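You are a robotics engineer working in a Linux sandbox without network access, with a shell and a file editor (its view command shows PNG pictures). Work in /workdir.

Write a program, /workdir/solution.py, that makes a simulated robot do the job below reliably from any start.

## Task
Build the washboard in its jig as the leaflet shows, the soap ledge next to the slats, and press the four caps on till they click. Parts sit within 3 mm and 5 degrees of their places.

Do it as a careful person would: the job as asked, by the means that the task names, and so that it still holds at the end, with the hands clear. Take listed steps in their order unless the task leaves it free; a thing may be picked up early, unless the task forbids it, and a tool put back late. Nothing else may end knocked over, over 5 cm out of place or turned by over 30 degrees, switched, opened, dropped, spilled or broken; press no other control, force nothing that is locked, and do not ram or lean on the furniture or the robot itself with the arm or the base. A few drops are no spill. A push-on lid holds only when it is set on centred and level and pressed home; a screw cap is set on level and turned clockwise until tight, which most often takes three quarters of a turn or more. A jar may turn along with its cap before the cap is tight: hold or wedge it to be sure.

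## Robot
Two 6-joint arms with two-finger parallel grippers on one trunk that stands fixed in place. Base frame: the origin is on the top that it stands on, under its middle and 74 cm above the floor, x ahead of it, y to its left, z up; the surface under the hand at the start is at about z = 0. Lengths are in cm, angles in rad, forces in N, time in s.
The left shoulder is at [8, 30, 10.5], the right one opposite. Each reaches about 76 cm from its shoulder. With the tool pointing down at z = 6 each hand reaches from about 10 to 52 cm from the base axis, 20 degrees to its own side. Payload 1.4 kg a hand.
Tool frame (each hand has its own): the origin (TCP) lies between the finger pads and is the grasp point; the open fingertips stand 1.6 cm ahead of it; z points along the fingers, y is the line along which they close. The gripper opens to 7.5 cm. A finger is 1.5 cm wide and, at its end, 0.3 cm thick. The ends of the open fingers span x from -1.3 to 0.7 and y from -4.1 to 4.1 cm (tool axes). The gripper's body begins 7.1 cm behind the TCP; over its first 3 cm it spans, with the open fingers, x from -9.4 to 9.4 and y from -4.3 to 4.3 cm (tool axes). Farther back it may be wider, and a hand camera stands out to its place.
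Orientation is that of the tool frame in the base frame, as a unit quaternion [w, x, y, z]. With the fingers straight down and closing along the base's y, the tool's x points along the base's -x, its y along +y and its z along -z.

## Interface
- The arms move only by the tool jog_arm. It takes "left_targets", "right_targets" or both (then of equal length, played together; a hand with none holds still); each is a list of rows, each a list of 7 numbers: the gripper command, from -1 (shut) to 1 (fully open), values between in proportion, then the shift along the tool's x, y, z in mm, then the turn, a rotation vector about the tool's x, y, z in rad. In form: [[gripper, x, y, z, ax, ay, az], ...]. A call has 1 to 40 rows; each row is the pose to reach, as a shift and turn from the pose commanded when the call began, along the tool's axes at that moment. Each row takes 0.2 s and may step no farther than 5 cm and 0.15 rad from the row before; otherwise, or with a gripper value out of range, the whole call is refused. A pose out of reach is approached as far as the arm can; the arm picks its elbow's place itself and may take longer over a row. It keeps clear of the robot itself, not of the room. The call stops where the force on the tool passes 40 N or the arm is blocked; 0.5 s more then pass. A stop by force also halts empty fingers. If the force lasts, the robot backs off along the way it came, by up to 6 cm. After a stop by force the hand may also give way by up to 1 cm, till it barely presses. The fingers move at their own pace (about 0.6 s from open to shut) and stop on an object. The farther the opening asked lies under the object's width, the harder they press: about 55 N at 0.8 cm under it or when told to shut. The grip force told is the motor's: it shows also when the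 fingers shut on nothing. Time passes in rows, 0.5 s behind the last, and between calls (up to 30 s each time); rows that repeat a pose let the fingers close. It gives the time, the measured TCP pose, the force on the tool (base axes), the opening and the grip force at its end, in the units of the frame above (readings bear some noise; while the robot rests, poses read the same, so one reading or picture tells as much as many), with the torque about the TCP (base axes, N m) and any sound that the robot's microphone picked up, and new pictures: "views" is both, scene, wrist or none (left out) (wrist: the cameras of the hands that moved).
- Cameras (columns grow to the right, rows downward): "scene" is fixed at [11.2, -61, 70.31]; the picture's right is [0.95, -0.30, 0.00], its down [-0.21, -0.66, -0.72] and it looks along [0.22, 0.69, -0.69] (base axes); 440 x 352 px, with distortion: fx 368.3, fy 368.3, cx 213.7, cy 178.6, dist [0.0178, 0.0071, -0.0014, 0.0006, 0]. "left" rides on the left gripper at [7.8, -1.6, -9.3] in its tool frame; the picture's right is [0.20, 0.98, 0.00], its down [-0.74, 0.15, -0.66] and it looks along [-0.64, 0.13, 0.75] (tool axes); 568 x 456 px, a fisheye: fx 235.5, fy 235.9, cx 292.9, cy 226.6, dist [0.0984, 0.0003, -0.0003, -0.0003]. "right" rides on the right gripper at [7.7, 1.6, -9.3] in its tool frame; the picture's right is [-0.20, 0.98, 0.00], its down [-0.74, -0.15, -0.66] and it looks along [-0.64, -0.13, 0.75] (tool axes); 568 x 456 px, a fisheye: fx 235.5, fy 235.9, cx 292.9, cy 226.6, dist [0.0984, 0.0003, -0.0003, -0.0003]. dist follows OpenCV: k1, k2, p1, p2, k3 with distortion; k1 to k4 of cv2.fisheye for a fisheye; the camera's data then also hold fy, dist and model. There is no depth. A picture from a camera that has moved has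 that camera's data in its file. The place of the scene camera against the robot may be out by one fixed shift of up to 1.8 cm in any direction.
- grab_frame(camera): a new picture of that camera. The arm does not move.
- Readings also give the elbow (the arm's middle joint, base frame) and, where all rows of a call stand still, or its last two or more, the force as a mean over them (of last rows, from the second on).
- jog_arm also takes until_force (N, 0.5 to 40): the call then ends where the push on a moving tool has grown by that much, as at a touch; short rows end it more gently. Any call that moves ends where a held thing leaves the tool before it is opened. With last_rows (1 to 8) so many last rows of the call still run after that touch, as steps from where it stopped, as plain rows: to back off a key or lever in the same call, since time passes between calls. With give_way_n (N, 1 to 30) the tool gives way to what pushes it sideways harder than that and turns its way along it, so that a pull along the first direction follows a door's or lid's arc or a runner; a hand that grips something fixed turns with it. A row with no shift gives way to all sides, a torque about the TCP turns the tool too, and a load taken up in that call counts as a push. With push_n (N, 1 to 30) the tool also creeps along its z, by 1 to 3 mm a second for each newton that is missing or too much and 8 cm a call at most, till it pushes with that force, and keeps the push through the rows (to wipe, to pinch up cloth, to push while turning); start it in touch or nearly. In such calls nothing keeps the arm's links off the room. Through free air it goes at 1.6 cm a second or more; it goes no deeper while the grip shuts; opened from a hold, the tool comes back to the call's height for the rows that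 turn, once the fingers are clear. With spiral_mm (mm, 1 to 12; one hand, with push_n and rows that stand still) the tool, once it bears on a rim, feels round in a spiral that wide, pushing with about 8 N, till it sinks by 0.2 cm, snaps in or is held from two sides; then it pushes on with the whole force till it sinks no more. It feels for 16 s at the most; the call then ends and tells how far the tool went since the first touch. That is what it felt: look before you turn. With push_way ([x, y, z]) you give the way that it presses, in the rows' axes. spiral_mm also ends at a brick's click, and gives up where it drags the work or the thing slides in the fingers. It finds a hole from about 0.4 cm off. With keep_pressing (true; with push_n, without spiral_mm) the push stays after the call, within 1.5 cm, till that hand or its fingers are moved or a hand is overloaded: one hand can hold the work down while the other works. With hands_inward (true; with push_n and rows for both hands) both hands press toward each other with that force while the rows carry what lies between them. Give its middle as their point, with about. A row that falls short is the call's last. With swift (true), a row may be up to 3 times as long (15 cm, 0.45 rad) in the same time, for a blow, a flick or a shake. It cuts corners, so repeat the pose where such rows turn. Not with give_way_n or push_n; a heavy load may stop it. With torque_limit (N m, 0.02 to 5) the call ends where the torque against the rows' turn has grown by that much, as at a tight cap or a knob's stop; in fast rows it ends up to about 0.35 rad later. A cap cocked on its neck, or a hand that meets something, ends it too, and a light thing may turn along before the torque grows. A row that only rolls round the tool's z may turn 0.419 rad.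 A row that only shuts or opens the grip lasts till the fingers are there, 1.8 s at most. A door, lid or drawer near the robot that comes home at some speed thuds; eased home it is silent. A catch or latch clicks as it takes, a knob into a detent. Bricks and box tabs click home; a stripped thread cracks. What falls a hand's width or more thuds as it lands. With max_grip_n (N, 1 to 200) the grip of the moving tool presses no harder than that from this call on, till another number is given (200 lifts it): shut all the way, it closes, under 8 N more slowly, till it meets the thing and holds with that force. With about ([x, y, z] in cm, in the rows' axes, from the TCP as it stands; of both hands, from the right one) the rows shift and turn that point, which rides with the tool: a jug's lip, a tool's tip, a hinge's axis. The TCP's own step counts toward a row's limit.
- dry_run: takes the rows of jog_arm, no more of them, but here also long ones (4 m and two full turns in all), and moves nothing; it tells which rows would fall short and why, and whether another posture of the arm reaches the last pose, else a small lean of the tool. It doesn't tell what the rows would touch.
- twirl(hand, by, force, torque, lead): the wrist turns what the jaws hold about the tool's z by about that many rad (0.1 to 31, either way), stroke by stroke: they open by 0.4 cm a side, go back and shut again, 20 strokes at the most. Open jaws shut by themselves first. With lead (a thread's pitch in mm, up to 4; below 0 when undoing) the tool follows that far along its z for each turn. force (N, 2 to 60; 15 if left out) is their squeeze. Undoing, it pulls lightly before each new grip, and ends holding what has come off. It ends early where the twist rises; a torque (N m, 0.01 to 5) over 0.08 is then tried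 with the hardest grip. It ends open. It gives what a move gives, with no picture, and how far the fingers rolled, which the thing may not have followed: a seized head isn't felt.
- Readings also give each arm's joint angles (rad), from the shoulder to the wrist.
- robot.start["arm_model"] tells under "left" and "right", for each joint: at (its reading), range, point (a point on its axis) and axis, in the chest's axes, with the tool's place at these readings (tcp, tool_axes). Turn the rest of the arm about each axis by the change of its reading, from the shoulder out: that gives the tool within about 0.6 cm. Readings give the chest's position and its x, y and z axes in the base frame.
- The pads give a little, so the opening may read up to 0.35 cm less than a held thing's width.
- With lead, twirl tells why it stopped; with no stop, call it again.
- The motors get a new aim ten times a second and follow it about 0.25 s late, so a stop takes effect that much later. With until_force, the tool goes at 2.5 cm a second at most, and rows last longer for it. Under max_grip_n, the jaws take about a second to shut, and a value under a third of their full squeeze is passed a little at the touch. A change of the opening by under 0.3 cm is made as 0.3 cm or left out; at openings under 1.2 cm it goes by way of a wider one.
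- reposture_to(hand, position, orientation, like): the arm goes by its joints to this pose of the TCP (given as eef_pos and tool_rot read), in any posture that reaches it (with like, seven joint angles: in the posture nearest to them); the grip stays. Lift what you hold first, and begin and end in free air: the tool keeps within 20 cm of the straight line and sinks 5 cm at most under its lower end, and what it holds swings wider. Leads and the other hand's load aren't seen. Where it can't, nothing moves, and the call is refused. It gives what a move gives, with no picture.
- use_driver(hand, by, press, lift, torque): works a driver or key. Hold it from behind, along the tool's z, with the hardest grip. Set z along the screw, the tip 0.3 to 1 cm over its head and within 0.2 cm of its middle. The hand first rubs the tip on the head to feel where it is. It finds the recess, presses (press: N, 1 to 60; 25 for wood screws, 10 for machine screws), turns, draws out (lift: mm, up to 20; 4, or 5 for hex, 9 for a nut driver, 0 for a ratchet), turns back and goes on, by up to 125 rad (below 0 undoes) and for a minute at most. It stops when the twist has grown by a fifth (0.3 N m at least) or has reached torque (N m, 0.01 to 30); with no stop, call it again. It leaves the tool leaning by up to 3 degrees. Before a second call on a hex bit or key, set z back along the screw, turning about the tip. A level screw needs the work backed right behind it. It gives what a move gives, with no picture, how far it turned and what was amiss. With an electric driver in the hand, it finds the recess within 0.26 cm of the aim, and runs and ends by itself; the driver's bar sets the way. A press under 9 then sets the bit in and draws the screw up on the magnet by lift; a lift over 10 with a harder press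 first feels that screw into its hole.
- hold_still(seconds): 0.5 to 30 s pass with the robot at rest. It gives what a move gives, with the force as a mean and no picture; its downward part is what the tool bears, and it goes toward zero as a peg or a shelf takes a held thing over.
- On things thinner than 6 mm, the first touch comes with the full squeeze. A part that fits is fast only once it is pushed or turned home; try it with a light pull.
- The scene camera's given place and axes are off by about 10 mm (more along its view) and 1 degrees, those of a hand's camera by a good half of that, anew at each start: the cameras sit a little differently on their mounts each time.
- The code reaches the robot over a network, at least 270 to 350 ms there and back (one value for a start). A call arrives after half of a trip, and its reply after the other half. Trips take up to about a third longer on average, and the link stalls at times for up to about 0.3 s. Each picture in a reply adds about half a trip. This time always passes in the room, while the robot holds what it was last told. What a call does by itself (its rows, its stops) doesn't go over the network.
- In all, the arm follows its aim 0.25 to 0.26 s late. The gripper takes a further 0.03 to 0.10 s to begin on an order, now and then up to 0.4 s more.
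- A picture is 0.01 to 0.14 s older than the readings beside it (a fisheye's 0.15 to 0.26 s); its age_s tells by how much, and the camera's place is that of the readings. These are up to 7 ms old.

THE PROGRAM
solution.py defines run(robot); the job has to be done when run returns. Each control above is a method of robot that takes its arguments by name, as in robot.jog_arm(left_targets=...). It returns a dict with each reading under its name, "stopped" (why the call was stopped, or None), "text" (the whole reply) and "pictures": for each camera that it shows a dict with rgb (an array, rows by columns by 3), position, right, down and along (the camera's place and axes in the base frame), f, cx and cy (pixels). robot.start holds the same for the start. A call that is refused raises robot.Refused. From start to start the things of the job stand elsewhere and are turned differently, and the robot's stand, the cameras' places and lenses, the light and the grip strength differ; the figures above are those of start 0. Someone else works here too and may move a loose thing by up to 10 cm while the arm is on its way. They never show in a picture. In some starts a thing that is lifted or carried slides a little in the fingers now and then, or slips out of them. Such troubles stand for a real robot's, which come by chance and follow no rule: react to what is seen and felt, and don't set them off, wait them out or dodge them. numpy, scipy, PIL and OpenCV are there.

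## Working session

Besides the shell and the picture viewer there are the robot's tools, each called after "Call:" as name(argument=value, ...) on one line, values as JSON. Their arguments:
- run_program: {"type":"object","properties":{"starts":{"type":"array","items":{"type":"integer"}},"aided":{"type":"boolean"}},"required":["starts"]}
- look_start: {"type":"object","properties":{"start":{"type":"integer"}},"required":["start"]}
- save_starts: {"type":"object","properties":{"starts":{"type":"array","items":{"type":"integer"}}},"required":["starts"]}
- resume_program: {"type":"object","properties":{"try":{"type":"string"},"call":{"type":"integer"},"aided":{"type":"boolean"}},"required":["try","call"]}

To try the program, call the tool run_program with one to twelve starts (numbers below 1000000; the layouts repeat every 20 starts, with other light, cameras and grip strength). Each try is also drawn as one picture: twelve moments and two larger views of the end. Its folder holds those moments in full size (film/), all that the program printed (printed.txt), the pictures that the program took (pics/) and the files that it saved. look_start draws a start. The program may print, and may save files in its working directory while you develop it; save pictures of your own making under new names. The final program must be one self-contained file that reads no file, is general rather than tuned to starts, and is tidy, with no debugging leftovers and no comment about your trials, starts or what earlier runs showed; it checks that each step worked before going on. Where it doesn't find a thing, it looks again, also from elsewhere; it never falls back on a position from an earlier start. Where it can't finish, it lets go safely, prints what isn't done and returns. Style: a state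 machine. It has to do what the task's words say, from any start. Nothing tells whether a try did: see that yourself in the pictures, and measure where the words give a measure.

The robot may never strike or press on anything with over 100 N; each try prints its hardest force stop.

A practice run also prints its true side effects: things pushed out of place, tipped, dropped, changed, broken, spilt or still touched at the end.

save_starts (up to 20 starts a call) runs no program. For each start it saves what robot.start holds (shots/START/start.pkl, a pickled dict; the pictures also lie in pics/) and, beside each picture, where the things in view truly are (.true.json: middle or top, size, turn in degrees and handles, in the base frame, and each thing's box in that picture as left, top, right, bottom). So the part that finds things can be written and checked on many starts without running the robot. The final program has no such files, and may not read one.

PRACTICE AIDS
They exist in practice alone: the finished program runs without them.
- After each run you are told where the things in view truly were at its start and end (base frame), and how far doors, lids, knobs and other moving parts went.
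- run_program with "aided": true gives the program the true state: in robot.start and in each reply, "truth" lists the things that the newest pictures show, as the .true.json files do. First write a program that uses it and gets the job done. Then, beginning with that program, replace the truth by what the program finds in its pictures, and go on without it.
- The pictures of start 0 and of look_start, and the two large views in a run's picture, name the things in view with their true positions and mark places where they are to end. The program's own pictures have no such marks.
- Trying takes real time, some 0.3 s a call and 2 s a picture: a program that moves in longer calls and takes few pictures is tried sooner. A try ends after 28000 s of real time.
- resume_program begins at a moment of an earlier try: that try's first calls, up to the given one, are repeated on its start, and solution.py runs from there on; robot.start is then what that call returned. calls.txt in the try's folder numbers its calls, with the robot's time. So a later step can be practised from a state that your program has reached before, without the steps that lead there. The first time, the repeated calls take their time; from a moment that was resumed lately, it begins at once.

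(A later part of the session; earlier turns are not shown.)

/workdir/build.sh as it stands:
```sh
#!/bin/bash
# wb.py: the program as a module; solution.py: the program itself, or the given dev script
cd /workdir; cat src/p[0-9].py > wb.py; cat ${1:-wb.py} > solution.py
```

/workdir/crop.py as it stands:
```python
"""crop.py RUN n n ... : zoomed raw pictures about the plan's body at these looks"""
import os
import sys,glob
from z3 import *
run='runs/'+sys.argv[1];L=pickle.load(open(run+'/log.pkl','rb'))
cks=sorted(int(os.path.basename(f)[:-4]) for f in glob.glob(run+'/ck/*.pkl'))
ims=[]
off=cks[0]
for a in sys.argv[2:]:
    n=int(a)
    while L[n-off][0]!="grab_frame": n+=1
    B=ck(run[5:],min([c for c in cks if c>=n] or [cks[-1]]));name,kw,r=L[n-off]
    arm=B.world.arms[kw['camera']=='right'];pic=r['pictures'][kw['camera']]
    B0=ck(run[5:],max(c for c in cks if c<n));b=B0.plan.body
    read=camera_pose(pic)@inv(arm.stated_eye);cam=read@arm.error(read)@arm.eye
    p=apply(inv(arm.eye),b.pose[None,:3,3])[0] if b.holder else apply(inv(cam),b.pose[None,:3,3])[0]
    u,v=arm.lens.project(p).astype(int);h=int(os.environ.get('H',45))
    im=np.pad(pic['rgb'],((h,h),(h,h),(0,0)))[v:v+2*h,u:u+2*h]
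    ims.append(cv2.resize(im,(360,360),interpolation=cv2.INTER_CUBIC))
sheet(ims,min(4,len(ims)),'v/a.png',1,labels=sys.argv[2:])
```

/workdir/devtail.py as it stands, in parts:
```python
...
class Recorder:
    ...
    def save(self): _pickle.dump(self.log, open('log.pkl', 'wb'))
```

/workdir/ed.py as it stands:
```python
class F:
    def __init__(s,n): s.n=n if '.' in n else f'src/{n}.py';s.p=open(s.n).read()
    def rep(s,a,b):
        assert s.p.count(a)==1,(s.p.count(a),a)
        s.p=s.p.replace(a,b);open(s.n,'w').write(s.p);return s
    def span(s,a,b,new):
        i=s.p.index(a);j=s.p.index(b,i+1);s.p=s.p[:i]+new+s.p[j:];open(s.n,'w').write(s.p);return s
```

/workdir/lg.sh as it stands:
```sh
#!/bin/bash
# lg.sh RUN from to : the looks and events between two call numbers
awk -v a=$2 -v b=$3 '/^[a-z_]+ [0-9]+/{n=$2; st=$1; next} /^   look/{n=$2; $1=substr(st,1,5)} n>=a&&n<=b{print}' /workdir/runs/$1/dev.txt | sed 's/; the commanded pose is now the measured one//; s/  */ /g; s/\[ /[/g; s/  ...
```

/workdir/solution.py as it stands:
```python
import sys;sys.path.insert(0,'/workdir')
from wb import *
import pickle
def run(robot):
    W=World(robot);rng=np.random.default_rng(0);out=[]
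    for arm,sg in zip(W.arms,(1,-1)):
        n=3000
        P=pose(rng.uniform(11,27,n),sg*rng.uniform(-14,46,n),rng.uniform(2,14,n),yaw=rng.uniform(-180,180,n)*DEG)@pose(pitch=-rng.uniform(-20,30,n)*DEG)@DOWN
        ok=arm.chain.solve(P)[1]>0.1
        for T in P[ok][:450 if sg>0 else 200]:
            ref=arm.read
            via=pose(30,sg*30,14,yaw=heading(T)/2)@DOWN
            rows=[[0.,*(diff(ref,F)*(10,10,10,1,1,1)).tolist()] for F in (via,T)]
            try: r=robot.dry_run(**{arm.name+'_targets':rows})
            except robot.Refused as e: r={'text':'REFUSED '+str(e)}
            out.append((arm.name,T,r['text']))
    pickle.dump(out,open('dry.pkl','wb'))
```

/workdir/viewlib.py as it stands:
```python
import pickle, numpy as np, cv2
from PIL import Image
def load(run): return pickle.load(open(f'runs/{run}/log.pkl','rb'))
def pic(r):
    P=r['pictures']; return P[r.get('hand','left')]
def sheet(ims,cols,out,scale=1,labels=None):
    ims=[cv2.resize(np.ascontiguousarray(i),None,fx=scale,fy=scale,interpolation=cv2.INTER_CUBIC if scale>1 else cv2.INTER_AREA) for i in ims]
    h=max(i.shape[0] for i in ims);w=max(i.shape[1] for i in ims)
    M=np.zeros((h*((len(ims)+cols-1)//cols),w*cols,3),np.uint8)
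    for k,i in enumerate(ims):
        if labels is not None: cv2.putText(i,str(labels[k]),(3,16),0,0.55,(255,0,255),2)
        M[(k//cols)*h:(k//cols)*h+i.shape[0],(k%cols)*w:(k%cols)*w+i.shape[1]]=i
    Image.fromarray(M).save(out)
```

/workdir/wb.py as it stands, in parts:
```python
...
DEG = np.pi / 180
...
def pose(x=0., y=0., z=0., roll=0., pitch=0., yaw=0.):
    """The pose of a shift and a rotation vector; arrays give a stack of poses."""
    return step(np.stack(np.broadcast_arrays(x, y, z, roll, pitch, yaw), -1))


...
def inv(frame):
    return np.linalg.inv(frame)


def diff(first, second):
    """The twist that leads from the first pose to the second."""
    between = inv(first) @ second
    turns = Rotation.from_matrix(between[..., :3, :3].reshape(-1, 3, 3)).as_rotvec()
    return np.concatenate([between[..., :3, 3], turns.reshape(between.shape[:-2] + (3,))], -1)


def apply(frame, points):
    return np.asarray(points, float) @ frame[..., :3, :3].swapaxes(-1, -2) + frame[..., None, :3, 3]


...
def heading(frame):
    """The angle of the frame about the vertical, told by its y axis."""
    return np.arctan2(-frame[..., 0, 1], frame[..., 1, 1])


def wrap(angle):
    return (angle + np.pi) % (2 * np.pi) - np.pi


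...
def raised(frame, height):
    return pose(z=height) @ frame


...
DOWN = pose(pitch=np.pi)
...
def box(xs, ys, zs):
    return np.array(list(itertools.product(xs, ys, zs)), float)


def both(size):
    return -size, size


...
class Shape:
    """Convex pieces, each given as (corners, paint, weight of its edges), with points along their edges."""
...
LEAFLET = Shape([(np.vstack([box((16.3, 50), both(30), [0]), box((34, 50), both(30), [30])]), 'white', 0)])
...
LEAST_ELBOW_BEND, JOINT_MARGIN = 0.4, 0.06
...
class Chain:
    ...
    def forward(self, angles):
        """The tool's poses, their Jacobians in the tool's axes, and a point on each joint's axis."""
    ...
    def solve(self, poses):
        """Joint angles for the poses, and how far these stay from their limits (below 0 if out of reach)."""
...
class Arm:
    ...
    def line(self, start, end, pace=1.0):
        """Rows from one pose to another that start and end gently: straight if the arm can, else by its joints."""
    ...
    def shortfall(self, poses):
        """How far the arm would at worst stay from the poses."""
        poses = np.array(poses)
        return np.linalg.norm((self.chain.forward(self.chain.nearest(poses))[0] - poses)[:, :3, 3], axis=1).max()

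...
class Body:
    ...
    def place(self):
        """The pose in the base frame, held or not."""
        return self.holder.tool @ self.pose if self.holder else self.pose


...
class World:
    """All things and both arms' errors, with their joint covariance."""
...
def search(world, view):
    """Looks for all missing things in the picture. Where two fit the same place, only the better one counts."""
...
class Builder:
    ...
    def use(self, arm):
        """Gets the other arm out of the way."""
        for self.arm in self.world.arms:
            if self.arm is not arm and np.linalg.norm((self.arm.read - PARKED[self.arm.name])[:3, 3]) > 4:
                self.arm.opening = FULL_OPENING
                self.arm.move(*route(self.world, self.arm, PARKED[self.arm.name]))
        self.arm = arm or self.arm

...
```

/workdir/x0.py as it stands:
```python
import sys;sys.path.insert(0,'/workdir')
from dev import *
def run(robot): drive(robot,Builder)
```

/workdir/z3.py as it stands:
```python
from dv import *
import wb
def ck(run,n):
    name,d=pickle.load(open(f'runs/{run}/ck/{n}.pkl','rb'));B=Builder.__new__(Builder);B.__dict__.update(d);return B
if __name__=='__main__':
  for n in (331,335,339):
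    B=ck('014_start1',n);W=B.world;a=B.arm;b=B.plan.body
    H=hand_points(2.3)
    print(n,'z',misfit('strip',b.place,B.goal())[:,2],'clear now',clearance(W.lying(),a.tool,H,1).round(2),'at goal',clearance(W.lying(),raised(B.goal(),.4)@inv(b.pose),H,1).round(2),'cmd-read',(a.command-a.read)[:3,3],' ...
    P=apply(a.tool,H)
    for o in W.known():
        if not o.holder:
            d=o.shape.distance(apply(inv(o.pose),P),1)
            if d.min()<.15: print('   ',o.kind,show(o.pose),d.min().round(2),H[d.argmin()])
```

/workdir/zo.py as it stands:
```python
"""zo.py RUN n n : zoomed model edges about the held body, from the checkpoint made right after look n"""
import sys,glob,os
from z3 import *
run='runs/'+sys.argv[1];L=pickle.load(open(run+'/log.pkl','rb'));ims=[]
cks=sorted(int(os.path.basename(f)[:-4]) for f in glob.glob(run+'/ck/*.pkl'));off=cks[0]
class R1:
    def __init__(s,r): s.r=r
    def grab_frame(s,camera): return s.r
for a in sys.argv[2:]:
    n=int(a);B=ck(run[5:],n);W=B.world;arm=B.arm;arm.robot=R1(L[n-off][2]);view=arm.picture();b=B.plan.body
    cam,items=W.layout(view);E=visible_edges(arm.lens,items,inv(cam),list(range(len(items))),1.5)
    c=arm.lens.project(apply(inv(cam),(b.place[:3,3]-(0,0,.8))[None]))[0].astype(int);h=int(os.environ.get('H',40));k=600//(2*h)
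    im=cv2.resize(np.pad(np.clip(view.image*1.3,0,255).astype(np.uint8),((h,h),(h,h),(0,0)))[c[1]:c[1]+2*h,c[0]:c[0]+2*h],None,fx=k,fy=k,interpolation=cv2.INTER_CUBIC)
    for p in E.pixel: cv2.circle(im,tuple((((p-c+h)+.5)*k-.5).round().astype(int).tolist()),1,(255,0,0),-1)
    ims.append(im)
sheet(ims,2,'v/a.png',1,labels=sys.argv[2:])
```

```bash
cd /workdir && cat > t14.py <<'E'
from dv import *
import re,collections
D=pickle.load(open('runs/021_start0/dry.pkl','rb'))
C=collections.Counter(re.sub(r'[-\d.]+','#',t)[:230] for a,T,t in D)
for k,v in C.most_common(8): print(v,k.replace('\n',' | '))
E
python t14.py
```

```text
564 every row is in reach
25 left hand would fall short: row # (row #: the arm would meet the robot's body; short by # cm and # rad; no clear posture reaches the last pose from here; it does with the tool turned by [#, #, #] rad about the base axes)
25 left hand would fall short: row # (row #: the arm would meet the robot's body; short by # cm and # rad; no clear posture reaches the last pose from here)
15 right hand would fall short: row # (row #: the arm would meet the robot's body; short by # cm and # rad; no clear posture reaches the last pose from here; it does with the tool turned by [#, #, #] rad about the base axes)
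8 right hand would fall short: row # (row #: the arm would meet the robot's body; short by # cm and # rad; no clear posture reaches the last pose from here)
5 left hand would fall short: row # (row #: joint # at its end (# is at the shoulder); short by # cm and # rad; another posture of the arm reaches the last pose)
4 right hand would fall short: row # (row #: joint # at its end (# is at the shoulder); short by # cm and # rad; another posture of the arm reaches the last pose)
3 left hand would fall short: row # (row #: joint # at its end (# is at the shoulder); short by # cm and # rad; no clear posture reaches the last pose from here; it does with the tool turned by [#, #, #] rad about the base axes)
```

```bash
cd /workdir && cat > t14.py <<'E'
from dv import *
import re,collections
import matplotlib;matplotlib.use('Agg');import matplotlib.pyplot as plt
E
python t14.py 2>&1 | tail -1; cat > t14.py <<'E'
from dv import *
import re,collections
D=pickle.load(open('runs/021_start0/dry.pkl','rb'))
W=World(SimpleNamespace(start=pickle.load(open('shots/0/start.pkl','rb'))))
A={a.name:a for a in W.arms}
im=np.full((700,1500,3),255,np.uint8)
rows=[]
for a,T,t in D:
    bad="robot's body" in t
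    if not bad and 'every' not in t: continue
    sg=1 if a=='left' else -1
    cam=(T@A[a].eye)[:3,3]*(1,sg,1);H=apply(T,box((-5.5,1),both(4.6),(-9,-5.9)))*(1,sg,1)
    q,_=A[a].chain.solve(T);pts=A[a].chain.forward(q)[2][0]*(1,sg,1)
    dc=np.hypot(cam[0]-8,cam[1]-30);dh=np.hypot(H[:,0]-8,H[:,1]-30).min();dp=np.hypot(*cam[:2]);dq=np.hypot(*H[:,:2].T).min()
    sh=float(re.search(r'short by ([\d.]+)',t).group(1)) if bad else 0
    rows.append((bad,dc,cam[2],dh,dp,dq,sh,q[0,1],q[0,2],*T[:3,3]*(1,sg,1)))
    col=(255,0,0) if bad else (0,150,0)
    cv2.circle(im,(int(dc*25),int(690-cam[2]*25)),4,col,-1) if dc<19 else 0
    cv2.circle(im,(500+int(dh*25),int(690-dc*25)),4,col,-1) if dh<19 else 0
    cv2.circle(im,(1000+int(dp*20),int(690-cam[2]*25)),4,col,-1) if dp<25 else 0
for k in range(0,20,5):
    for o,s in((0,25),(500,25),(1000,20)): cv2.line(im,(o+k*s,0),(o+k*s,700),(200,200,200))
for k in range(0,28,5): cv2.line(im,(0,690-k*25),(1500,690-k*25),(200,200,200))
Image.fromarray(im).save('v/a.png')
R=np.array(rows,float);np.set_printoptions(suppress=True,linewidth=150)
print(R[(R[:,0]>0)&(R[:,1]>7.5)].round(1))
E
python t14.py
```

```text
ModuleNotFoundError: No module named 'matplotlib'
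[[ 1.  13.2 12.5  4.1 29.9 30.4  4.  -0.7  2.7 16.  29.9  2.9]
 [ 1.   9.4 11.   5.1 33.4 36.1  2.6 -0.6  2.6 14.7 37.8  3.3]
 [ 1.  11.6 11.6  3.  22.8 27.5  7.7 -0.9  2.7 11.8 28.5  3.5]
 [ 1.  11.9  9.   2.3 31.6 30.5  6.1 -0.7  2.6 13.  34.7  3.8]
 [ 1.  14.5 11.9  3.7 25.7 27.9  3.  -0.7  2.5 15.9 29.7  6.1]
 [ 1.  12.8 12.8  3.6 37.2 31.8  6.7 -0.8  2.7 13.3 34.   3.6]
 [ 1.   7.9 10.2  5.2 33.4 20.1  4.8 -0.7  2.6 12.  19.1  4.6]
 [ 1.  19.8 14.5 11.1 47.6 41.4  0.6 -0.3  2.6 20.1 41.3  3.1]
 [ 1.  11.4 12.7  5.9 32.1 17.6  5.3 -0.5  2.7 14.  21.4  2.3]
 [ 1.   9.9 13.6  3.  35.5 33.9  5.7 -0.4  2.7 14.2 34.1  2.4]
 [ 1.  10.  18.2  2.3 23.2 29.8  1.7 -0.7  2.4 15.1 28.4  9.7]
 [ 1.  11.3 17.   3.8 35.7 34.3  0.8 -0.7  2.3 12.7 38.4 10.8]
 [ 1.  18.2 13.7  5.9 46.2 37.   5.1 -0.6  2.7 17.3 39.2  2.9]
 [ 1.  12.3 13.3  2.9 25.5 29.5  4.  -0.8  2.5 15.1 29.8  5.6]
 [ 1.  17.8 12.7  4.9 37.7 32.7  2.2 -0.6  2.6 19.1 32.2  3.3]
 [ 1.  11.9 12.1  4.3 42.9 31.1  2.7 -0.7  2.5 16.2 32.3  7. ]
 [ 1.   9.4 11.5  2.7 39.5 31.8  3.  -0.8  2.6 15.2 33.6  6. ]
 [ 1.  14.8 17.4  6.5 42.2 36.6  2.1 -0.5  2.6 16.7 37.4  6. ]
 [ 1.   8.6 14.2  3.7 36.7 34.8  6.8 -0.7  2.5 12.4 38.1  6.8]
 [ 1.   9.8  9.   4.6 40.8 32.2  1.9 -0.7  2.6 17.8 32.9  3. ]
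 [ 1.   8.4  9.   1.3 23.3 29.3  4.9 -1.   2.7 13.2 32.1  4.2]
 [ 1.  14.4 14.3  1.3 45.5 32.3  6.  -0.9  2.7 13.6 38.2  3.4]
 [ 1.  10.1 20.8  4.7 39.2 35.7  3.6 -0.4  2.4 12.1 37.4  9.4]
 [ 1.  16.8 15.1  4.6 18.1 22.8  4.1 -0.6  2.7 12.4 18.2  3.7]
 [ 1.  18.2 16.8  4.6 31.  28.2  1.4 -0.7  2.5 19.4 25.8  6.6]
 [ 1.  11.3 14.9  1.8 25.5 29.7  4.  -0.8  2.5 14.1 30.6  7.5]
 [ 1.   7.8 10.8  1.9 23.5 26.4  4.8 -0.9  2.7 11.2 28.7  2.4]
 [ 1.  11.7 14.9  3.3 19.4 21.2  1.8 -0.8  2.4 13.6 23.5  8.4]
 [ 1.  10.9 10.6  3.8 31.2 33.8  3.5 -0.7  2.6 15.8 34.8  2.9]
 [ 1.   9.7  7.4  1.3 21.4 24.1  3.3 -0.9  2.7 14.9 26.8  2.3]
 [ 1.   7.8 12.4  2.5 32.  33.5  4.5 -0.9  2.5 11.4 38.5  7.7]
 [ 1.  13.8 14.1  5.8 19.4 25.3  1.8 -0.6  2.5 15.6 22.9  5.2]
 [ 1.  13.3 12.2  3.8 19.5 25.5  3.1 -0.7  2.5 15.2 26.4  6.9]
 [ 1.  12.5 13.8  5.8 35.4 35.8  1.2 -0.6  2.5 16.5 36.6  5.3]
 [ 1.  14.8 17.2  1.7 25.  26.1  3.5 -0.8  2.5 14.8 25.1  7.4]
 [ 1.  11.5 16.   2.8 39.8 31.7  9.1 -0.9  2.7 12.9 34.7  5. ]
 [ 1.  11.4 19.6  3.5 25.5 30.5  1.9 -0.5  2.4 15.2 26.2  8.6]
 [ 1.  14.4 13.7  6.9 45.4 35.1  0.9 -0.5  2.6 14.9 39.6  3.8]
 [ 1.  10.4 13.   1.6 29.7 29.8  6.9 -0.9  2.7 12.6 31.1  3.6]
 [ 1.  14.8 12.3  1.2 45.7 32.1  5.3 -0.8  2.7 14.4 35.   3.3]
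 [ 1.  10.3 20.7  5.8 21.5 22.7  0.8 -0.3  2.3 12.5 21.9  9.3]]
```

View /workdir/v/a.png

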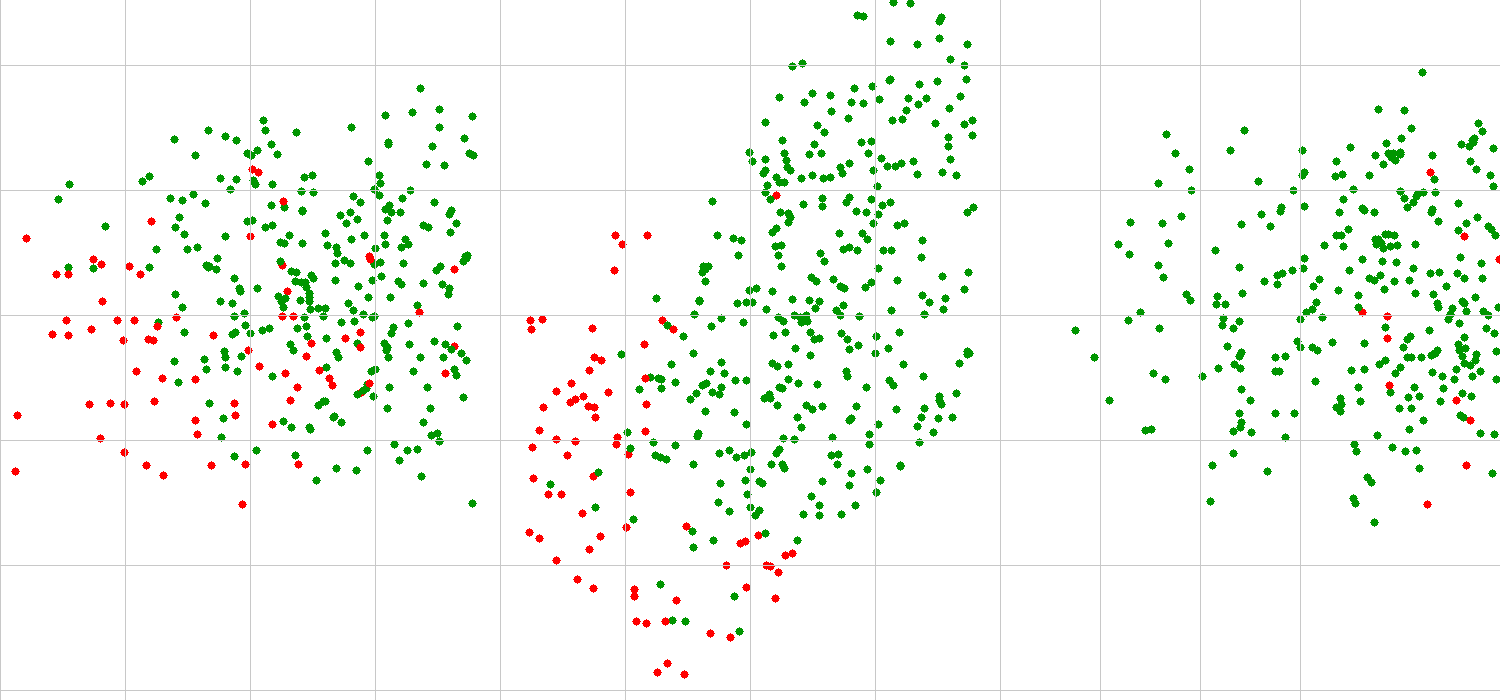

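```bash
cd /workdir && python - <<'E'
from ed import F
f=F('p3')
f.span('    def solve(self, poses):','    def error_basis','''    def approach(self, angles, poses, turn_weight, low=-np.inf, high=np.inf):
        """Joint angles that come closer to the poses, and how far they still miss. Joints at a bound stay there."""
        scale, busy, miss = np.repeat([1, turn_weight], 3), np.arange(len(poses)), np.zeros(len(poses))
        angles = np.clip(angles, low, high)
        for _ in range(14):
            frame, jacobian, _ = self.forward(angles[busy])
            error = diff(frame, poses[busy]) * scale
            miss[busy] = np.abs(error).max(1)
            jacobian = jacobian * scale[:, None] * ((angles > low) & (angles < high))[busy, None]
            back = jacobian.swapaxes(1, 2)
            change = np.linalg.solve(back @ jacobian + 0.1 * np.eye(6), back @ error[..., None])[..., 0]
            change /= np.maximum(1, np.abs(change).max(1, keepdims=True) / 0.5)
            angles[busy] = np.clip(angles[busy] + change, low, high)
            busy = busy[miss[busy] > 1e-3]
            if not len(busy):
                break
        return angles, miss

    def solve(self, poses):
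        """Joint angles for the poses, and their slack from the limits and the arms' feet (below 0 if out of reach)."""
        poses = poses.reshape(-1, 4, 4)
        home_wrist = inv(self.tool) @ np.r_[self.points[5], 1]
        wrist = (poses @ home_wrist)[:, :2] - self.points[0, :2]
        bearing = np.arctan2(wrist[:, 1], wrist[:, 0])
        angles = np.tile([0, 0.5, 1.2, 1.2, np.pi / 2, 0], (len(poses), 1))
        angles[:, 0] = bearing * self.axes[0, 2]
        angles[:, 5] = wrap(bearing - heading(poses)) * self.roll_sense
        angles, miss = self.approach(angles, poses, 20)
        angles[:, 5] = wrap(angles[:, 5])
        slack = np.minimum(angles - self.limits[:, 0], self.limits[:, 1] - angles).min(1)
        apart = np.abs(apply(poses, HAND_CORNERS)) - (*np.abs(self.points[0, :2]), FOOT_HEIGHT)
        apart[..., 2] = np.maximum(apart[..., 2], 0)
        slack = np.minimum(slack, (np.linalg.norm(apart, axis=2).min(1) - FOOT_RADIUS) / 15)
        return angles, np.where(miss < 0.01, slack, -1)

    def nearest(self, poses):
        """Joint angles for the poses, kept off their limits. The tool rather leans than leaves its place."""
        low, high = (self.limits + (JOINT_MARGIN, -JOINT_MARGIN)).T
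        return self.approach(self.solve(poses)[0], poses, 4, low, high)[0]

''')
f.rep('LEAST_ELBOW_BEND, JOINT_MARGIN = 0.4, 0.06','ELBOW_BEND, JOINT_MARGIN = (0.4, 2.6), 0.06\nFOOT_RADIUS, FOOT_HEIGHT = 7, 18')
f.rep('self.limits[2, 0] = LEAST_ELBOW_BEND','self.limits[2] = ELBOW_BEND')
f.rep('''        poses = np.array(poses)
        return np.linalg.norm((self.chain.forward(self.chain.nearest(poses))[0] - poses)[:, :3, 3], axis=1).max()
''','''        poses = np.array(poses)
        misses = diff(self.chain.forward(self.chain.nearest(poses))[0], poses)
        return np.linalg.norm(misses * np.repeat([1, 10], 3), axis=1).max()

    def slack(self, tools):
        """How far the joints stay from their limits with the tool at each of the true poses."""
        return self.chain.solve(tools @ inv(self.lag @ self.error(self.read)))[1]
''')
f=F('p1')
f.rep('FINGER_TIP = 1.6','HAND_CORNERS = np.r_[box((-5.5, 1), both(4.6), (-9, -5.9)), box([7.8], both(1.6), [-9.3])]\nFINGER_TIP = 1.6')
f.rep("""LEAFLET = Shape([(np.vstack([box((16.3, 50), both(30), [0]), box((34, 50), both(30), [30])]), 'white', 0)])""",
"""SURROUNDINGS = Shape([(np.vstack([box((16.3, 50), both(30), [0]), box((34, 50), both(30), [30])]), 'white', 0),
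                      (box(both(50), (55, 60), (0, 50)), 'white', 0),
                      (box(both(50), (-90, -50), (0, 6)), 'white', 0)])""")
F('p4').rep('''        """Shape and pose of all known things that no hand holds, and of the leaflet behind the jig."""''','''        """Shape and pose of all known things that no hand holds, and of the leaflet, wall and washing about the jig."""''').rep('(LEAFLET, frame)','(SURROUNDINGS, frame)')
F('p5').rep('shape is LEAFLET','shape is SURROUNDINGS')
f=F('p6')
f.rep('slack = np.minimum(arm.chain.solve(tools)[1], arm.chain.solve(raised(tools, 2.5))[1] + 0.04)','slack = np.minimum(arm.slack(tools), arm.slack(raised(tools, 2.5)) + 0.04)')
F('p7').rep("pose(24, 44, 12) @ DOWN, 'right': pose(24, -44, 12) @ DOWN","pose(26, 37, 14) @ DOWN, 'right': pose(26, -37, 14) @ DOWN")
E
./build.sh x0.py; grep -n "LEAFLET" *.py src/*.py | grep -v "^wb\|^solution" | head; cat > t15.py <<'E'
from dv import *
D=pickle.load(open('runs/021_start0/dry.pkl','rb'))
W=World(SimpleNamespace(start=pickle.load(open('shots/0/start.pkl','rb'))))
A={a.name:a for a in W.arms}
S=np.array([("robot's body" in t,A[a].chain.solve(T)[1][0]) for a,T,t in D if "robot's body" in t or 'every' in t])
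print('bad slack',np.sort(S[S[:,0]>0,1])[-8:].round(2),'good under .1',(S[S[:,0]==0,1]<.1).mean())
a=A['right']
for z in (4,6,8,10,14,20):
    T=pose(45.4,6.3,z,yaw=92*DEG)@pose(pitch=-26*DEG)@DOWN
    q=a.chain.nearest(T[None]);print(z,q.round(2),(diff(T,a.chain.forward(q)[0][0])*[1,1,1,57,57,57]).round(2),a.shortfall([T]).round(2))
E
python t15.py
```

```text
src/p1.py:225:LEAFLET = Shape([(np.vstack([box((16.3, 50), both(30), [0]), box((34, 50), both(30), [30])]), 'white', 0)])
src/p5.py:62:        return items + [(LEAFLET, frame) for shape, frame in items if shape is self.jig.shape]
src/p5.py:266:    screens = [number for number, (shape, _) in enumerate(items) if number < 3 or shape is LEAFLET]Traceback (most recent call last):
  File "<stdin>", line 46, in <module>
  File "/workdir/ed.py", line 4, in rep
    assert s.p.count(a)==1,(s.p.count(a),a)
           ^^^^^^^^^^^^^^^
AssertionError: (0, '        poses = np.array(poses)\n        return np.linalg.norm((self.chain.forward(self.chain.nearest(poses))[0] - poses)[:, :3, 3], axis=1).max()\n')
Traceback (most recent call last):
  File "/workdir/t15.py", line 5, in <module>
    S=np.array([("robot's body" in t,A[a].chain.solve(T)[1][0]) for a,T,t in D if "robot's body" in t or 'every' in t])
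                                     ~~~~~~~~~~~~~~~~^^^
  File "/workdir/wb.py", line 506, in solve
    apart = np.abs(apply(poses, HAND_CORNERS)) - (*np.abs(self.points[0, :2]), FOOT_HEIGHT)
                                ^^^^^^^^^^^^
NameError: name 'HAND_CORNERS' is not defined
```

```bash
cd /workdir && cat > ed.py <<'E'
import glob
class F:
    """F() edits whichever source file holds the text"""
    def __init__(s,n=None): s.names=[n if '.' in n else f'src/{n}.py'] if n and not n.startswith('p') else sorted(glob.glob('src/p[0-9].py'))
    def find(s,a):
        hits=[(n,open(n).read()) for n in s.names];hits=[(n,p) for n,p in hits if a in p]
        assert sum(p.count(a) for n,p in hits)==1,([p.count(a) for n,p in hits],a)
        return hits[0]
    def rep(s,a,b):
        n,p=s.find(a);open(n,'w').write(p.replace(a,b));return s
    def span(s,a,b,new):
        n,p=s.find(a);i=p.index(a);j=p.index(b,i+1);open(n,'w').write(p[:i]+new+p[j:]);return s
E
python - <<'E'
from ed import F
f=F()
f.rep('''        poses = np.array(poses)
        return np.linalg.norm((self.chain.forward(self.chain.nearest(poses))[0] - poses)[:, :3, 3], axis=1).max()
''','''        poses = np.array(poses)
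        misses = diff(self.chain.forward(self.chain.nearest(poses))[0], poses)
        return np.linalg.norm(misses * np.repeat([1, 10], 3), axis=1).max()

    def slack(self, tools):
        """How far the joints stay from their limits with the tool at each of the true poses."""
        return self.chain.solve(tools @ inv(self.lag @ self.error(self.read)))[1]
''')
f.rep('FINGER_TIP = 1.6','HAND_CORNERS = np.r_[box((-5.5, 1), both(4.6), (-9, -5.9)), box([7.8], both(1.6), [-9.3])]\nFINGER_TIP = 1.6')
f.rep("""LEAFLET = Shape([(np.vstack([box((16.3, 50), both(30), [0]), box((34, 50), both(30), [30])]), 'white', 0)])""",
"""SURROUNDINGS = Shape([(np.vstack([box((16.3, 50), both(30), [0]), box((34, 50), both(30), [30])]), 'white', 0),
                      (box(both(50), (55, 60), (0, 50)), 'white', 0),
                      (box(both(50), (-90, -50), (0, 6)), 'white', 0)])""")
f.rep('''        """Shape and pose of all known things that no hand holds, and of the leaflet behind the jig."""''','''        """Shape and pose of all known things that no hand holds, and of the leaflet, wall and washing."""''').rep('(LEAFLET, frame)','(SURROUNDINGS, frame)')
f.rep('shape is LEAFLET','shape is SURROUNDINGS')
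f.rep('slack = np.minimum(arm.chain.solve(tools)[1], arm.chain.solve(raised(tools, 2.5))[1] + 0.04)','slack = np.minimum(arm.slack(tools), arm.slack(raised(tools, 2.5)) + 0.04)')
f.rep("pose(24, 44, 12) @ DOWN, 'right': pose(24, -44, 12) @ DOWN","pose(26, 37, 14) @ DOWN, 'right': pose(26, -37, 14) @ DOWN")
E
./build.sh x0.py; python t15.py
```

```text
bad slack [-0.    0.01  0.03  0.03  0.04  0.04  0.04  0.05] good under .1 0.09219858156028368
4 [[ 0.7   1.01  0.67  1.17  1.22 -0.86]] [ 0.  0.  0.  0. -0. -0.] 0.0
6 [[ 0.7   1.05  0.5   1.3   1.22 -0.86]] [ 0.  0.  0.  0. -0. -0.] 0.0
8 [[ 0.7   1.03  0.46  1.33  1.22 -0.85]] [ 0.01  0.01  0.    1.16 -0.96 -0.21] 0.27
10 [[ 0.63  1.    0.46  1.48  0.99 -1.34]] [  0.99   1.07  -0.45  -8.24  -9.62 -22.22] 4.74
14 [[ 0.64  0.92  0.46  1.48  0.99 -1.34]] [  1.12   1.16  -0.35  -4.62 -11.21 -24.14] 5.02
20 [[ 0.62  0.82  0.46  1.48  0.95 -1.42]] [  1.48   1.43  -0.19   0.4  -15.61 -30.74] 6.39
```

```bash
cd /workdir && python - <<'E'
from ed import F
f=F()
f.span('    def approach(self, angles','    def error_basis','''    def approach(self, poses, turn_weight, low=-np.inf, high=np.inf):
        """The joint angles within the bounds that come closest to the poses, and how far they miss them."""
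        wrist = (poses @ inv(self.tool) @ np.r_[self.points[5], 1])[:, :2] - self.points[0, :2]
        bearing = np.arctan2(wrist[:, 1], wrist[:, 0])
        angles = np.tile([0, 0.5, 1.2, 1.2, np.pi / 2, 0], (len(poses), 1))
        angles[:, 0] = bearing * self.axes[0, 2]
        angles[:, 5] = wrap(bearing - heading(poses)) * self.roll_sense
        scale, busy, miss = np.repeat([1, turn_weight], 3), np.arange(len(poses)), np.zeros(len(poses))
        for _ in range(14):
            now = angles[busy]
            frame, jacobian, _ = self.forward(now)
            error, jacobian = diff(frame, poses[busy]) * scale, jacobian * scale[:, None]
            miss[busy] = np.abs(error).max(1)
            for _ in range(3):
                back = jacobian.swapaxes(1, 2)
                change = np.linalg.solve(back @ jacobian + 0.1 * np.eye(6), back @ error[..., None])[..., 0]
                barred = ((now <= low) & (change < 0)) | ((now >= high) & (change > 0))
                if not barred.any():
                    break
                jacobian = jacobian * ~barred[:, None]
            angles[busy] = np.clip(now + change / np.maximum(1, np.abs(change).max(1, keepdims=True) / 0.5), low, high)
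            busy = busy[miss[busy] > 1e-3]
            if not len(busy):
                break
        angles[:, 5] = wrap(angles[:, 5])
        return angles, miss

    def solve(self, poses):
        """Joint angles for the poses, and their slack from the limits and the arms' feet (below 0 if out of reach)."""
        poses = poses.reshape(-1, 4, 4)
        angles, miss = self.approach(poses, 20)
        slack = np.minimum(angles - self.limits[:, 0], self.limits[:, 1] - angles).min(1)
        apart = np.abs(apply(poses, HAND_CORNERS)) - (*np.abs(self.points[0, :2]), FOOT_HEIGHT)
        apart[..., 2] = np.maximum(apart[..., 2], 0)
        slack = np.minimum(slack, (np.linalg.norm(apart, axis=2).min(1) - FOOT_RADIUS) / 15)
        return angles, np.where(miss < 0.01, slack, -1)

    def nearest(self, poses):
        """Joint angles for the poses, kept off their limits. The tool rather leans than leaves its place."""
        return self.approach(poses, 4, *(self.limits + (JOINT_MARGIN, -JOINT_MARGIN)).T)[0]

''')
E
./build.sh x0.py; cat >> t15.py <<'E'
rng=np.random.default_rng(0);n=3000
P=pose(rng.uniform(18,52,n),rng.uniform(-46,12,n),rng.uniform(2,20,n),yaw=rng.uniform(-180,180,n)*DEG)@pose(pitch=-rng.uniform(-20,30,n)*DEG)@DOWN
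t=time.time();q,s=a.chain.solve(P);t1=time.time();q2=a.chain.nearest(P);print(t1-t,time.time()-t1)
d=diff(a.chain.forward(q2)[0],P);ok=s>.07
print(ok.mean(),np.abs(q-q2)[ok].max(),np.percentile(np.linalg.norm(d[~ok,:3],axis=1),[50,90,99]).round(2))
E
python t15.py
```

```text
bad slack [-0.    0.01  0.03  0.03  0.04  0.04  0.04  0.05] good under .1 0.09219858156028368
4 [[ 0.7   1.01  0.67  1.17  1.22 -0.86]] [ 0.  0.  0.  0. -0. -0.] 0.0
6 [[ 0.7   1.05  0.5   1.3   1.22 -0.86]] [ 0.  0.  0.  0. -0. -0.] 0.0
8 [[ 0.7   1.03  0.46  1.33  1.22 -0.85]] [ 0.01  0.01  0.    1.16 -0.96 -0.21] 0.27
10 [[ 0.7   1.    0.46  1.33  1.22 -0.84]] [ 0.03  0.03  0.01  2.65 -2.25 -0.48] 0.62
14 [[ 0.64  0.92  0.46  1.48  0.99 -1.34]] [  1.12   1.16  -0.35  -4.62 -11.21 -24.14] 5.02
20 [[ 0.62  0.82  0.46  1.48  0.95 -1.42]] [  1.48   1.43  -0.19   0.4  -15.61 -30.74] 6.39
0.08189749717712402 0.16314983367919922
0.37633333333333335 0.00017537351142815627 [0.16 0.43 3.86]
```

```bash
cd /workdir && python - <<'E'
from ed import F
F().rep("jacobian = jacobian * ~barred[:, None]","jacobian = jacobian * ~(barred & (barred.cumsum(1) == 1))[:, None]").rep("""                barred = ((now <= low) & (change < 0)) | ((now >= high) & (change > 0))""","""                barred = ((now <= low) & (change < -1e-9)) | ((now >= high) & (change > 1e-9))""")
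E
./build.sh x0.py; python t15.py; W=150 ./lg.sh 020_start4 300 345 | head -50
```

```text
bad slack [-0.    0.01  0.03  0.03  0.04  0.04  0.04  0.05] good under .1 0.09219858156028368
4 [[ 0.7   1.01  0.67  1.17  1.22 -0.86]] [ 0.  0.  0.  0. -0. -0.] 0.0
6 [[ 0.7   1.05  0.5   1.3   1.22 -0.86]] [ 0.  0.  0.  0. -0. -0.] 0.0
8 [[ 0.7   1.03  0.46  1.33  1.22 -0.85]] [ 0.01  0.01  0.    1.16 -0.96 -0.21] 0.27
10 [[ 0.7   1.    0.46  1.33  1.22 -0.84]] [ 0.03  0.03  0.01  2.65 -2.25 -0.48] 0.62
14 [[ 0.69  0.92  0.46  1.32  1.22 -0.83]] [ 0.06  0.06  0.02  5.91 -5.19 -1.07] 1.4
20 [[ 0.69  0.81  0.46  1.29  1.21 -0.8 ]] [  0.12   0.12   0.06  11.37 -10.57  -2.06] 2.75
0.08130574226379395 0.18166685104370117
0.37633333333333335 0.00017537351142815627 [0.15 0.36 1.09]
reach 302 r cap n46 s.50 off [-1.12 -.2 4.28 .6 .13 1.07] j0 s.00
 RECONSIDER cap [28.5 -46.6 1.5 -0. 0. -93.2] n35 s.86
== the far right cap right seat at [28.5 -46.6 1.5 -0. 0. -93.2] cost .6 grip [0. -.3 1.3 -0. -16. 90.] t 870.8
reach 305 r cap n43 s.79 off [.92 .04 4.08 -.1 -.2 -.28] j69 s.75
 RECONSIDER cap [28.3 -46.4 1.7 -0. 90. 88.] n36 s.57
== the far right cap right tip at [28.3 -46.4 1.7 -0. 90. 88.] cost .5 grip [-1.2 -0. .6 -0. 60. -180.] t 878.8
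reach 307 r cap n42 s.68 off [2.27 .12 3.85 1.53 -.24 1.22] j0 s.00
reach 309 r cap n39 s.66 off [.69 -.21 2. 1.1 -.5 .92] j0 s.00
reach 311 r cap n43 s.62 off [-.06 -.21 .11 .95 -.38 .66] j0 s.00
reach 313 r cap n38 s.66 off [-.01 -.13 .2 1.06 .22 1.35] j0 s.00
carry 316 r cap n32 s.50 off [-7.19 3.84 -4.04 -10.45 61.78 -6.32] G [.17 0. -.11 0. -.22 -0.] j0 s.00
carry 318 r cap n35 s.61 off [-.88 -.02 1.31 -.72 -.05 0.] G [.17 0. -.11 0. -.22 -0.] j170 s.72
align 320 r cap n35 s.64 off [-.37 -.1 .54 -.29 -.14 0.] G [.17 0. -.11 0. -.22 -0.] j173 s.73
align 322 r cap n33 s.61 off [-.49 -.1 .55 -.08 -4.77 0.] G [.05 .01 -.15 .06 -5.03 .02] j196 s.73
lower 324 r cap n36 s.68 off [-.06 -.04 -.14 -.08 .2 -0.] G [.05 .01 -.15 .06 -5.03 .02] j183 s.72
 LOSE cap [34. -39.1 2. -.2 30.2 59.9] n36 s.68
check 328 r
 found cap [33.4 -39.6 1.7 -0. 89.9 -127.3] n36 s.62
== the far right cap right tip at [33.4 -39.6 1.7 -0. 89.9 -127.3] cost .6 grip [-1.2 -0. .6 -0. 59.9 -180.] t 933.8
reach 331 r cap n46 s.66 off [2.22 .41 3.65 -.86 .21 .69] j227 s.71
reach 333 r cap n50 s.55 off [1.05 .44 1.83 -1.01 .3 -.04] j103 s.61
reach 335 r cap n48 s.49 off [.04 .22 -.07 -.49 .13 -.06] j92 s.56
reach 337 r cap n48 s.46 off [-.05 .02 .08 -.16 .13 -.02] j92 s.57
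carry 340 r cap n29 s.55 off [-1.39 1.85 1.08 15.75 62.07 9.63] G [-.06 -.01 -.18 -.01 -2.62 -.02] j89 s.56
carry 342 r cap n32 s.79 off [-.79 .09 1.46 .36 -.09 -0.] G [-.06 -.01 -.18 -.01 -2.62 -.02] j19 s.70
align 344 r cap n31 s.77 off [-.22 -.01 .6 .15 -.06 -0.] G [-.06 -.01 -.18 -.01 -2.62 -.02] j28 s.65
```

```bash
cd /workdir && H=30 python crop.py 020_start4 299 302 305 313 316 324 328 337; cat t10.py
```

```text
"""replays the first look of each cap reach and lists the stance scores"""
import sys,glob,os
from z3 import *
class R1:
    def __init__(s,r): s.r=r
    def grab_frame(s,camera): return s.r
def cases(runs,kind='cap'):
    for run in runs:
        L=pickle.load(open(f'runs/{run}/log.pkl','rb'))
        for l in open(f'runs/{run}/dev.txt'):
            if l.startswith('reach'):
                n=int(l.split()[1]);B=ck(run,n)
                if B.plan.body.kind!=kind: continue
                for b in B.world.bodies: b.shape=SHAPES[b.kind]
                m=n+1
                while L[m][0]!='grab_frame':
                    for a in B.world.arms: a.take(L[m][2])
                    m+=1
                arm=B.plan.arm;arm.robot=R1(L[m][2]);B.plan.body.jump=level_axes(B.plan.body.pose)*NUDGE
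                yield run,m,B,B.world.look(arm)
if __name__=='__main__':
  for run,m,B,view in cases(sys.argv[1:]):
    b=B.plan.body
    if b.pose is None: continue
    fits=trials(B.world,view,b,nearby('cap',b.pose));s=''
    for nm,sel in (('up',lambda f:f.pose[2,2]>.8),('down',lambda f:f.pose[2,2]<-.8),('side',lambda f:abs(f.pose[2,2])<.8)):
        fs=sorted(filter(sel,fits),key=lambda f:-likeness(view,f))
        if fs: f=fs[0];s+=' %s %.1f/%d L%.0f'%(nm,f.match.merit,f.match.size,likeness(view,f))+(' %d'%(heading(f.pose)/DEG) if nm=='side' else '')
    print(run[4:],m,'cur %.0f'%(b.pose[2,2]),s)
```

View /workdir/v/a.png

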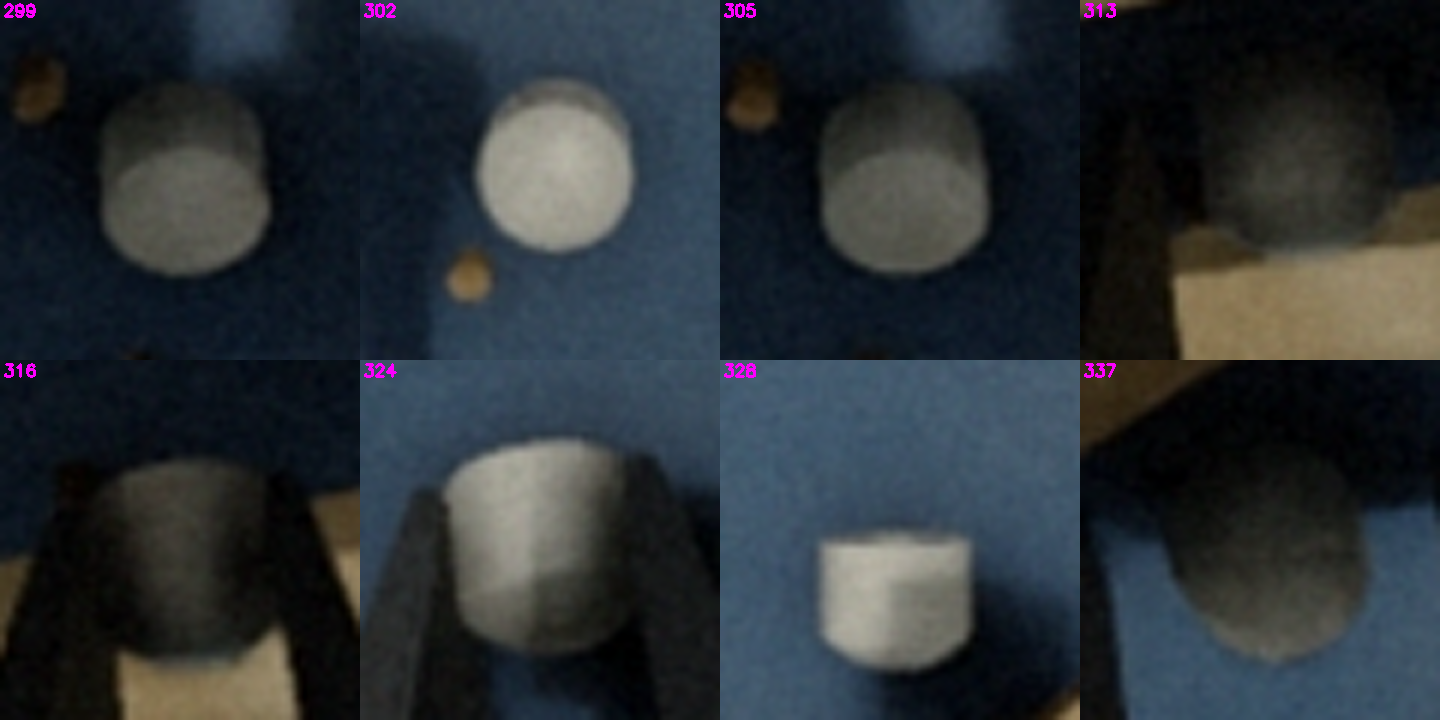

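```bash
cd /workdir && grep -n "^== .*cap" runs/020_start10/dev.txt | cut -c1-150; W=150 ./lg.sh 020_start10 335 400 | head -48
```

```text
270:== the far left cap right seat at [ 37.4 -37.9   1.5  -0.1  -0.1  -0.5] cost 2.0 grip [ -0.5  -0.5   1.3  -0.  -30.   45. ] t 806.4
292:== the far left cap right relay at [ 27.4 -37.8   1.5  -0.    0.2  -1.3] cost 0.4 grip [-0.1 -0.   1.3 -0.  -8.  15. ] t 859.7
310:== the far left cap left seat at [19.1 -2.9  0.7  0.6 -0.3 -0.8] cost 1.0 grip [ -0.5   0.3   1.3  -0.  -24.  -30. ] t 909.7
358:== the far left cap left seat at [40.2 17.9  1.5 -0.4 -0.7 -0.7] cost 1.0 grip [ -0.5   0.3   1.3  -0.  -24.  -30. ] t 1068.0
407:== the far left cap left seat at [40.2 14.9  1.6 -0.1 -0.5 -1.1] cost 1.0 grip [ -0.5   0.3   1.3  -0.  -24.  -30. ] t 1221.0
455:== the far left cap left seat at [40.2 17.9  1.6 -0.3 -0.5 -0.9] cost 1.0 grip [ -0.5   0.3   1.3  -0.  -24.  -30. ] t 1370.4
494:== the near left cap right seat at [ 40.4 -20.9   1.5   0.5  -1.1  -0.4] cost 0.6 grip [ -0.2  -0.2   1.3  -0.  -16.   45. ] t 1497.3
518:== the far right cap right seat at [ 33.8 -37.4   1.5   0.3  -0.4   1.6] cost 0.9 grip [ -0.3  -0.1   1.3  -0.  -16.   15. ] t 1573.2
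538:== the near right cap right seat at [ 42.5 -38.    1.5  -0.2  -0.5   1. ] cost 0.5 grip [-0.1 -0.   1.3  0.  -8.  15. ] t 1638.4
lower 335 l cap n28 s.59 off [.36 -.25 .95 -.93 -1.55 .01] G [.04 -.02 -.01 .06 .11 0.] j226 s.59
align 337 l cap n28 s.59 off [-.03 .02 1.13 .06 -.01 -0.] G [.04 -.02 -.01 .06 .11 0.] j226 s.57
lower 339 l cap n28 s.64 off [.51 -.35 .96 -1.19 -1.91 .02] G [.04 -.02 -.01 .06 .11 0.] j222 s.59
align 341 l cap n28 s.62 off [-.08 -.05 1.24 -.04 .02 -0.] G [.04 -.02 -.01 .06 .11 0.] j222 s.58
lower 343 l cap n28 s.59 off [.53 -.22 .93 -1.04 -1.71 .02] G [.04 -.02 -.01 .06 .11 0.] j224 s.60
align 345 l cap n28 s.59 off [-.04 -.06 1.25 .11 .04 0.] G [.04 -.02 -.01 .06 .11 0.] j210 s.61
lower 347 l cap n28 s.63 off [.52 -.47 .93 -.94 -1.84 .02] G [.04 -.02 -.01 .06 .11 0.] j225 s.59
align 349 l cap n29 s.56 off [0. .02 .95 .11 .02 0.] G [.04 -.02 -.01 .06 .11 0.] j220 s.61
lower 351 l cap n29 s.57 off [.54 -.26 .92 -.76 -1.66 .01] G [.04 -.02 -.01 .06 .11 0.] j222 s.59
align 353 l cap n29 s.59 off [-.05 -.07 1.38 .1 .08 0.] G [.04 -.02 -.01 .06 .11 0.] j218 s.59
lower 355 l cap n28 s.54 off [.36 -.29 .92 -.95 -1.51 .01] G [.04 -.02 -.01 .06 .11 0.] j223 s.60
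 TROUBLE the far left cap, lower: the part does not go in
carry 357 l cap n27 s.58 off [11.81 -13.18 5.91 -1.13 -1.53 .02] G [.04 -.02 -.01 .06 .11 0.] j209 s.58
carry 359 l cap n29 s.46 off [-.01 -.13 1.86 -.33 -.37 0.] G [.04 -.02 -.01 .06 .11 0.] j92 s.81
align 361 l cap n31 s.45 off [-0. -.01 .74 -.01 -.1 0.] G [.04 -.02 -.01 .06 .11 0.] j80 s.83
lower 363 l cap n31 s.45 off [.19 -.12 .01 -.52 -.65 0.] G [.04 -.02 -.01 .06 .11 0.] j75 s.84
check 367 l cap n40 s.83 off [.2 -.1 .02 -.38 -.66 0.] j109 s.82
== the far left cap left seat at [40.2 17.9 1.5 -.4 -.7 -.7] cost 1.0 grip [-.5 .3 1.3 -0. -24. -30.] t 1068.0
reach 369 l cap n40 s.82 off [1.57 0. 3.71 -.23 -.28 .08] j113 s.80
reach 371 l cap n46 s.79 off [.87 .05 1.89 -.23 -.07 -.06] j83 s.85
reach 373 l cap n48 s.56 off [-.1 .05 -.13 -.01 -.02 -.15] j75 s.84
reach 375 l cap n48 s.61 off [.09 .02 .05 .01 .09 -.11] j76 s.84
carry 378 l cap n33 s.52 off [-11.43 12.77 -2.18 .88 1.9 .01] G [-.15 .08 -.01 1.3 2.34 -.01] j88 s.83
carry 380 l cap n33 s.68 off [-.03 .02 2.41 .1 .37 0.] G [-.15 .08 -.01 1.3 2.34 -.01] j209 s.61
align 382 l cap n32 s.63 off [.05 .01 1.25 -.09 -.11 0.] G [-.15 .08 -.01 1.3 2.34 -.01] j218 s.59
lower 384 l cap n30 s.62 off [.57 -.22 1.03 -.92 -1.82 .01] G [-.15 .08 -.01 1.3 2.34 -.01] j218 s.60
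align 386 l cap n32 s.62 off [.01 .01 1.27 -.07 -.04 0.] G [-.15 .08 -.01 1.3 2.34 -.01] j222 s.59
lower 388 l cap n30 s.67 off [.48 -.24 1.04 -.84 -1.92 .01] G [-.15 .08 -.01 1.3 2.34 -.01] j219 s.57
align 390 l cap n32 s.64 off [-.01 -.03 1.3 .22 -.06 -0.] G [-.15 .08 -.01 1.3 2.34 -.01] j219 s.59
lower 392 l cap n31 s.67 off [.53 -.25 1.01 -1.16 -2.04 .02] G [-.15 .08 -.01 1.3 2.34 -.01] j223 s.59
align 394 l cap n32 s.64 off [.01 .01 1.1 .14 .03 0.] G [-.15 .08 -.01 1.3 2.34 -.01] j224 s.61
lower 396 l cap n31 s.71 off [.42 -.28 1.01 -.76 -1.69 .01] G [-.15 .08 -.01 1.3 2.34 -.01] j221 s.58
align 398 l cap n32 s.64 off [-.17 -.07 1.32 .04 -.01 -0.] G [-.15 .08 -.01 1.3 2.34 -.01] j217 s.58
align 400 l cap n31 s.68 off [.15 -.06 1.42 -.07 -.29 0.] G [-.15 .08 -.01 1.3 2.34 -.01] j218 s.60
```

```bash
cd /workdir && python zo.py 020_start10 337 339 382 384
```

```text
(no output)
```

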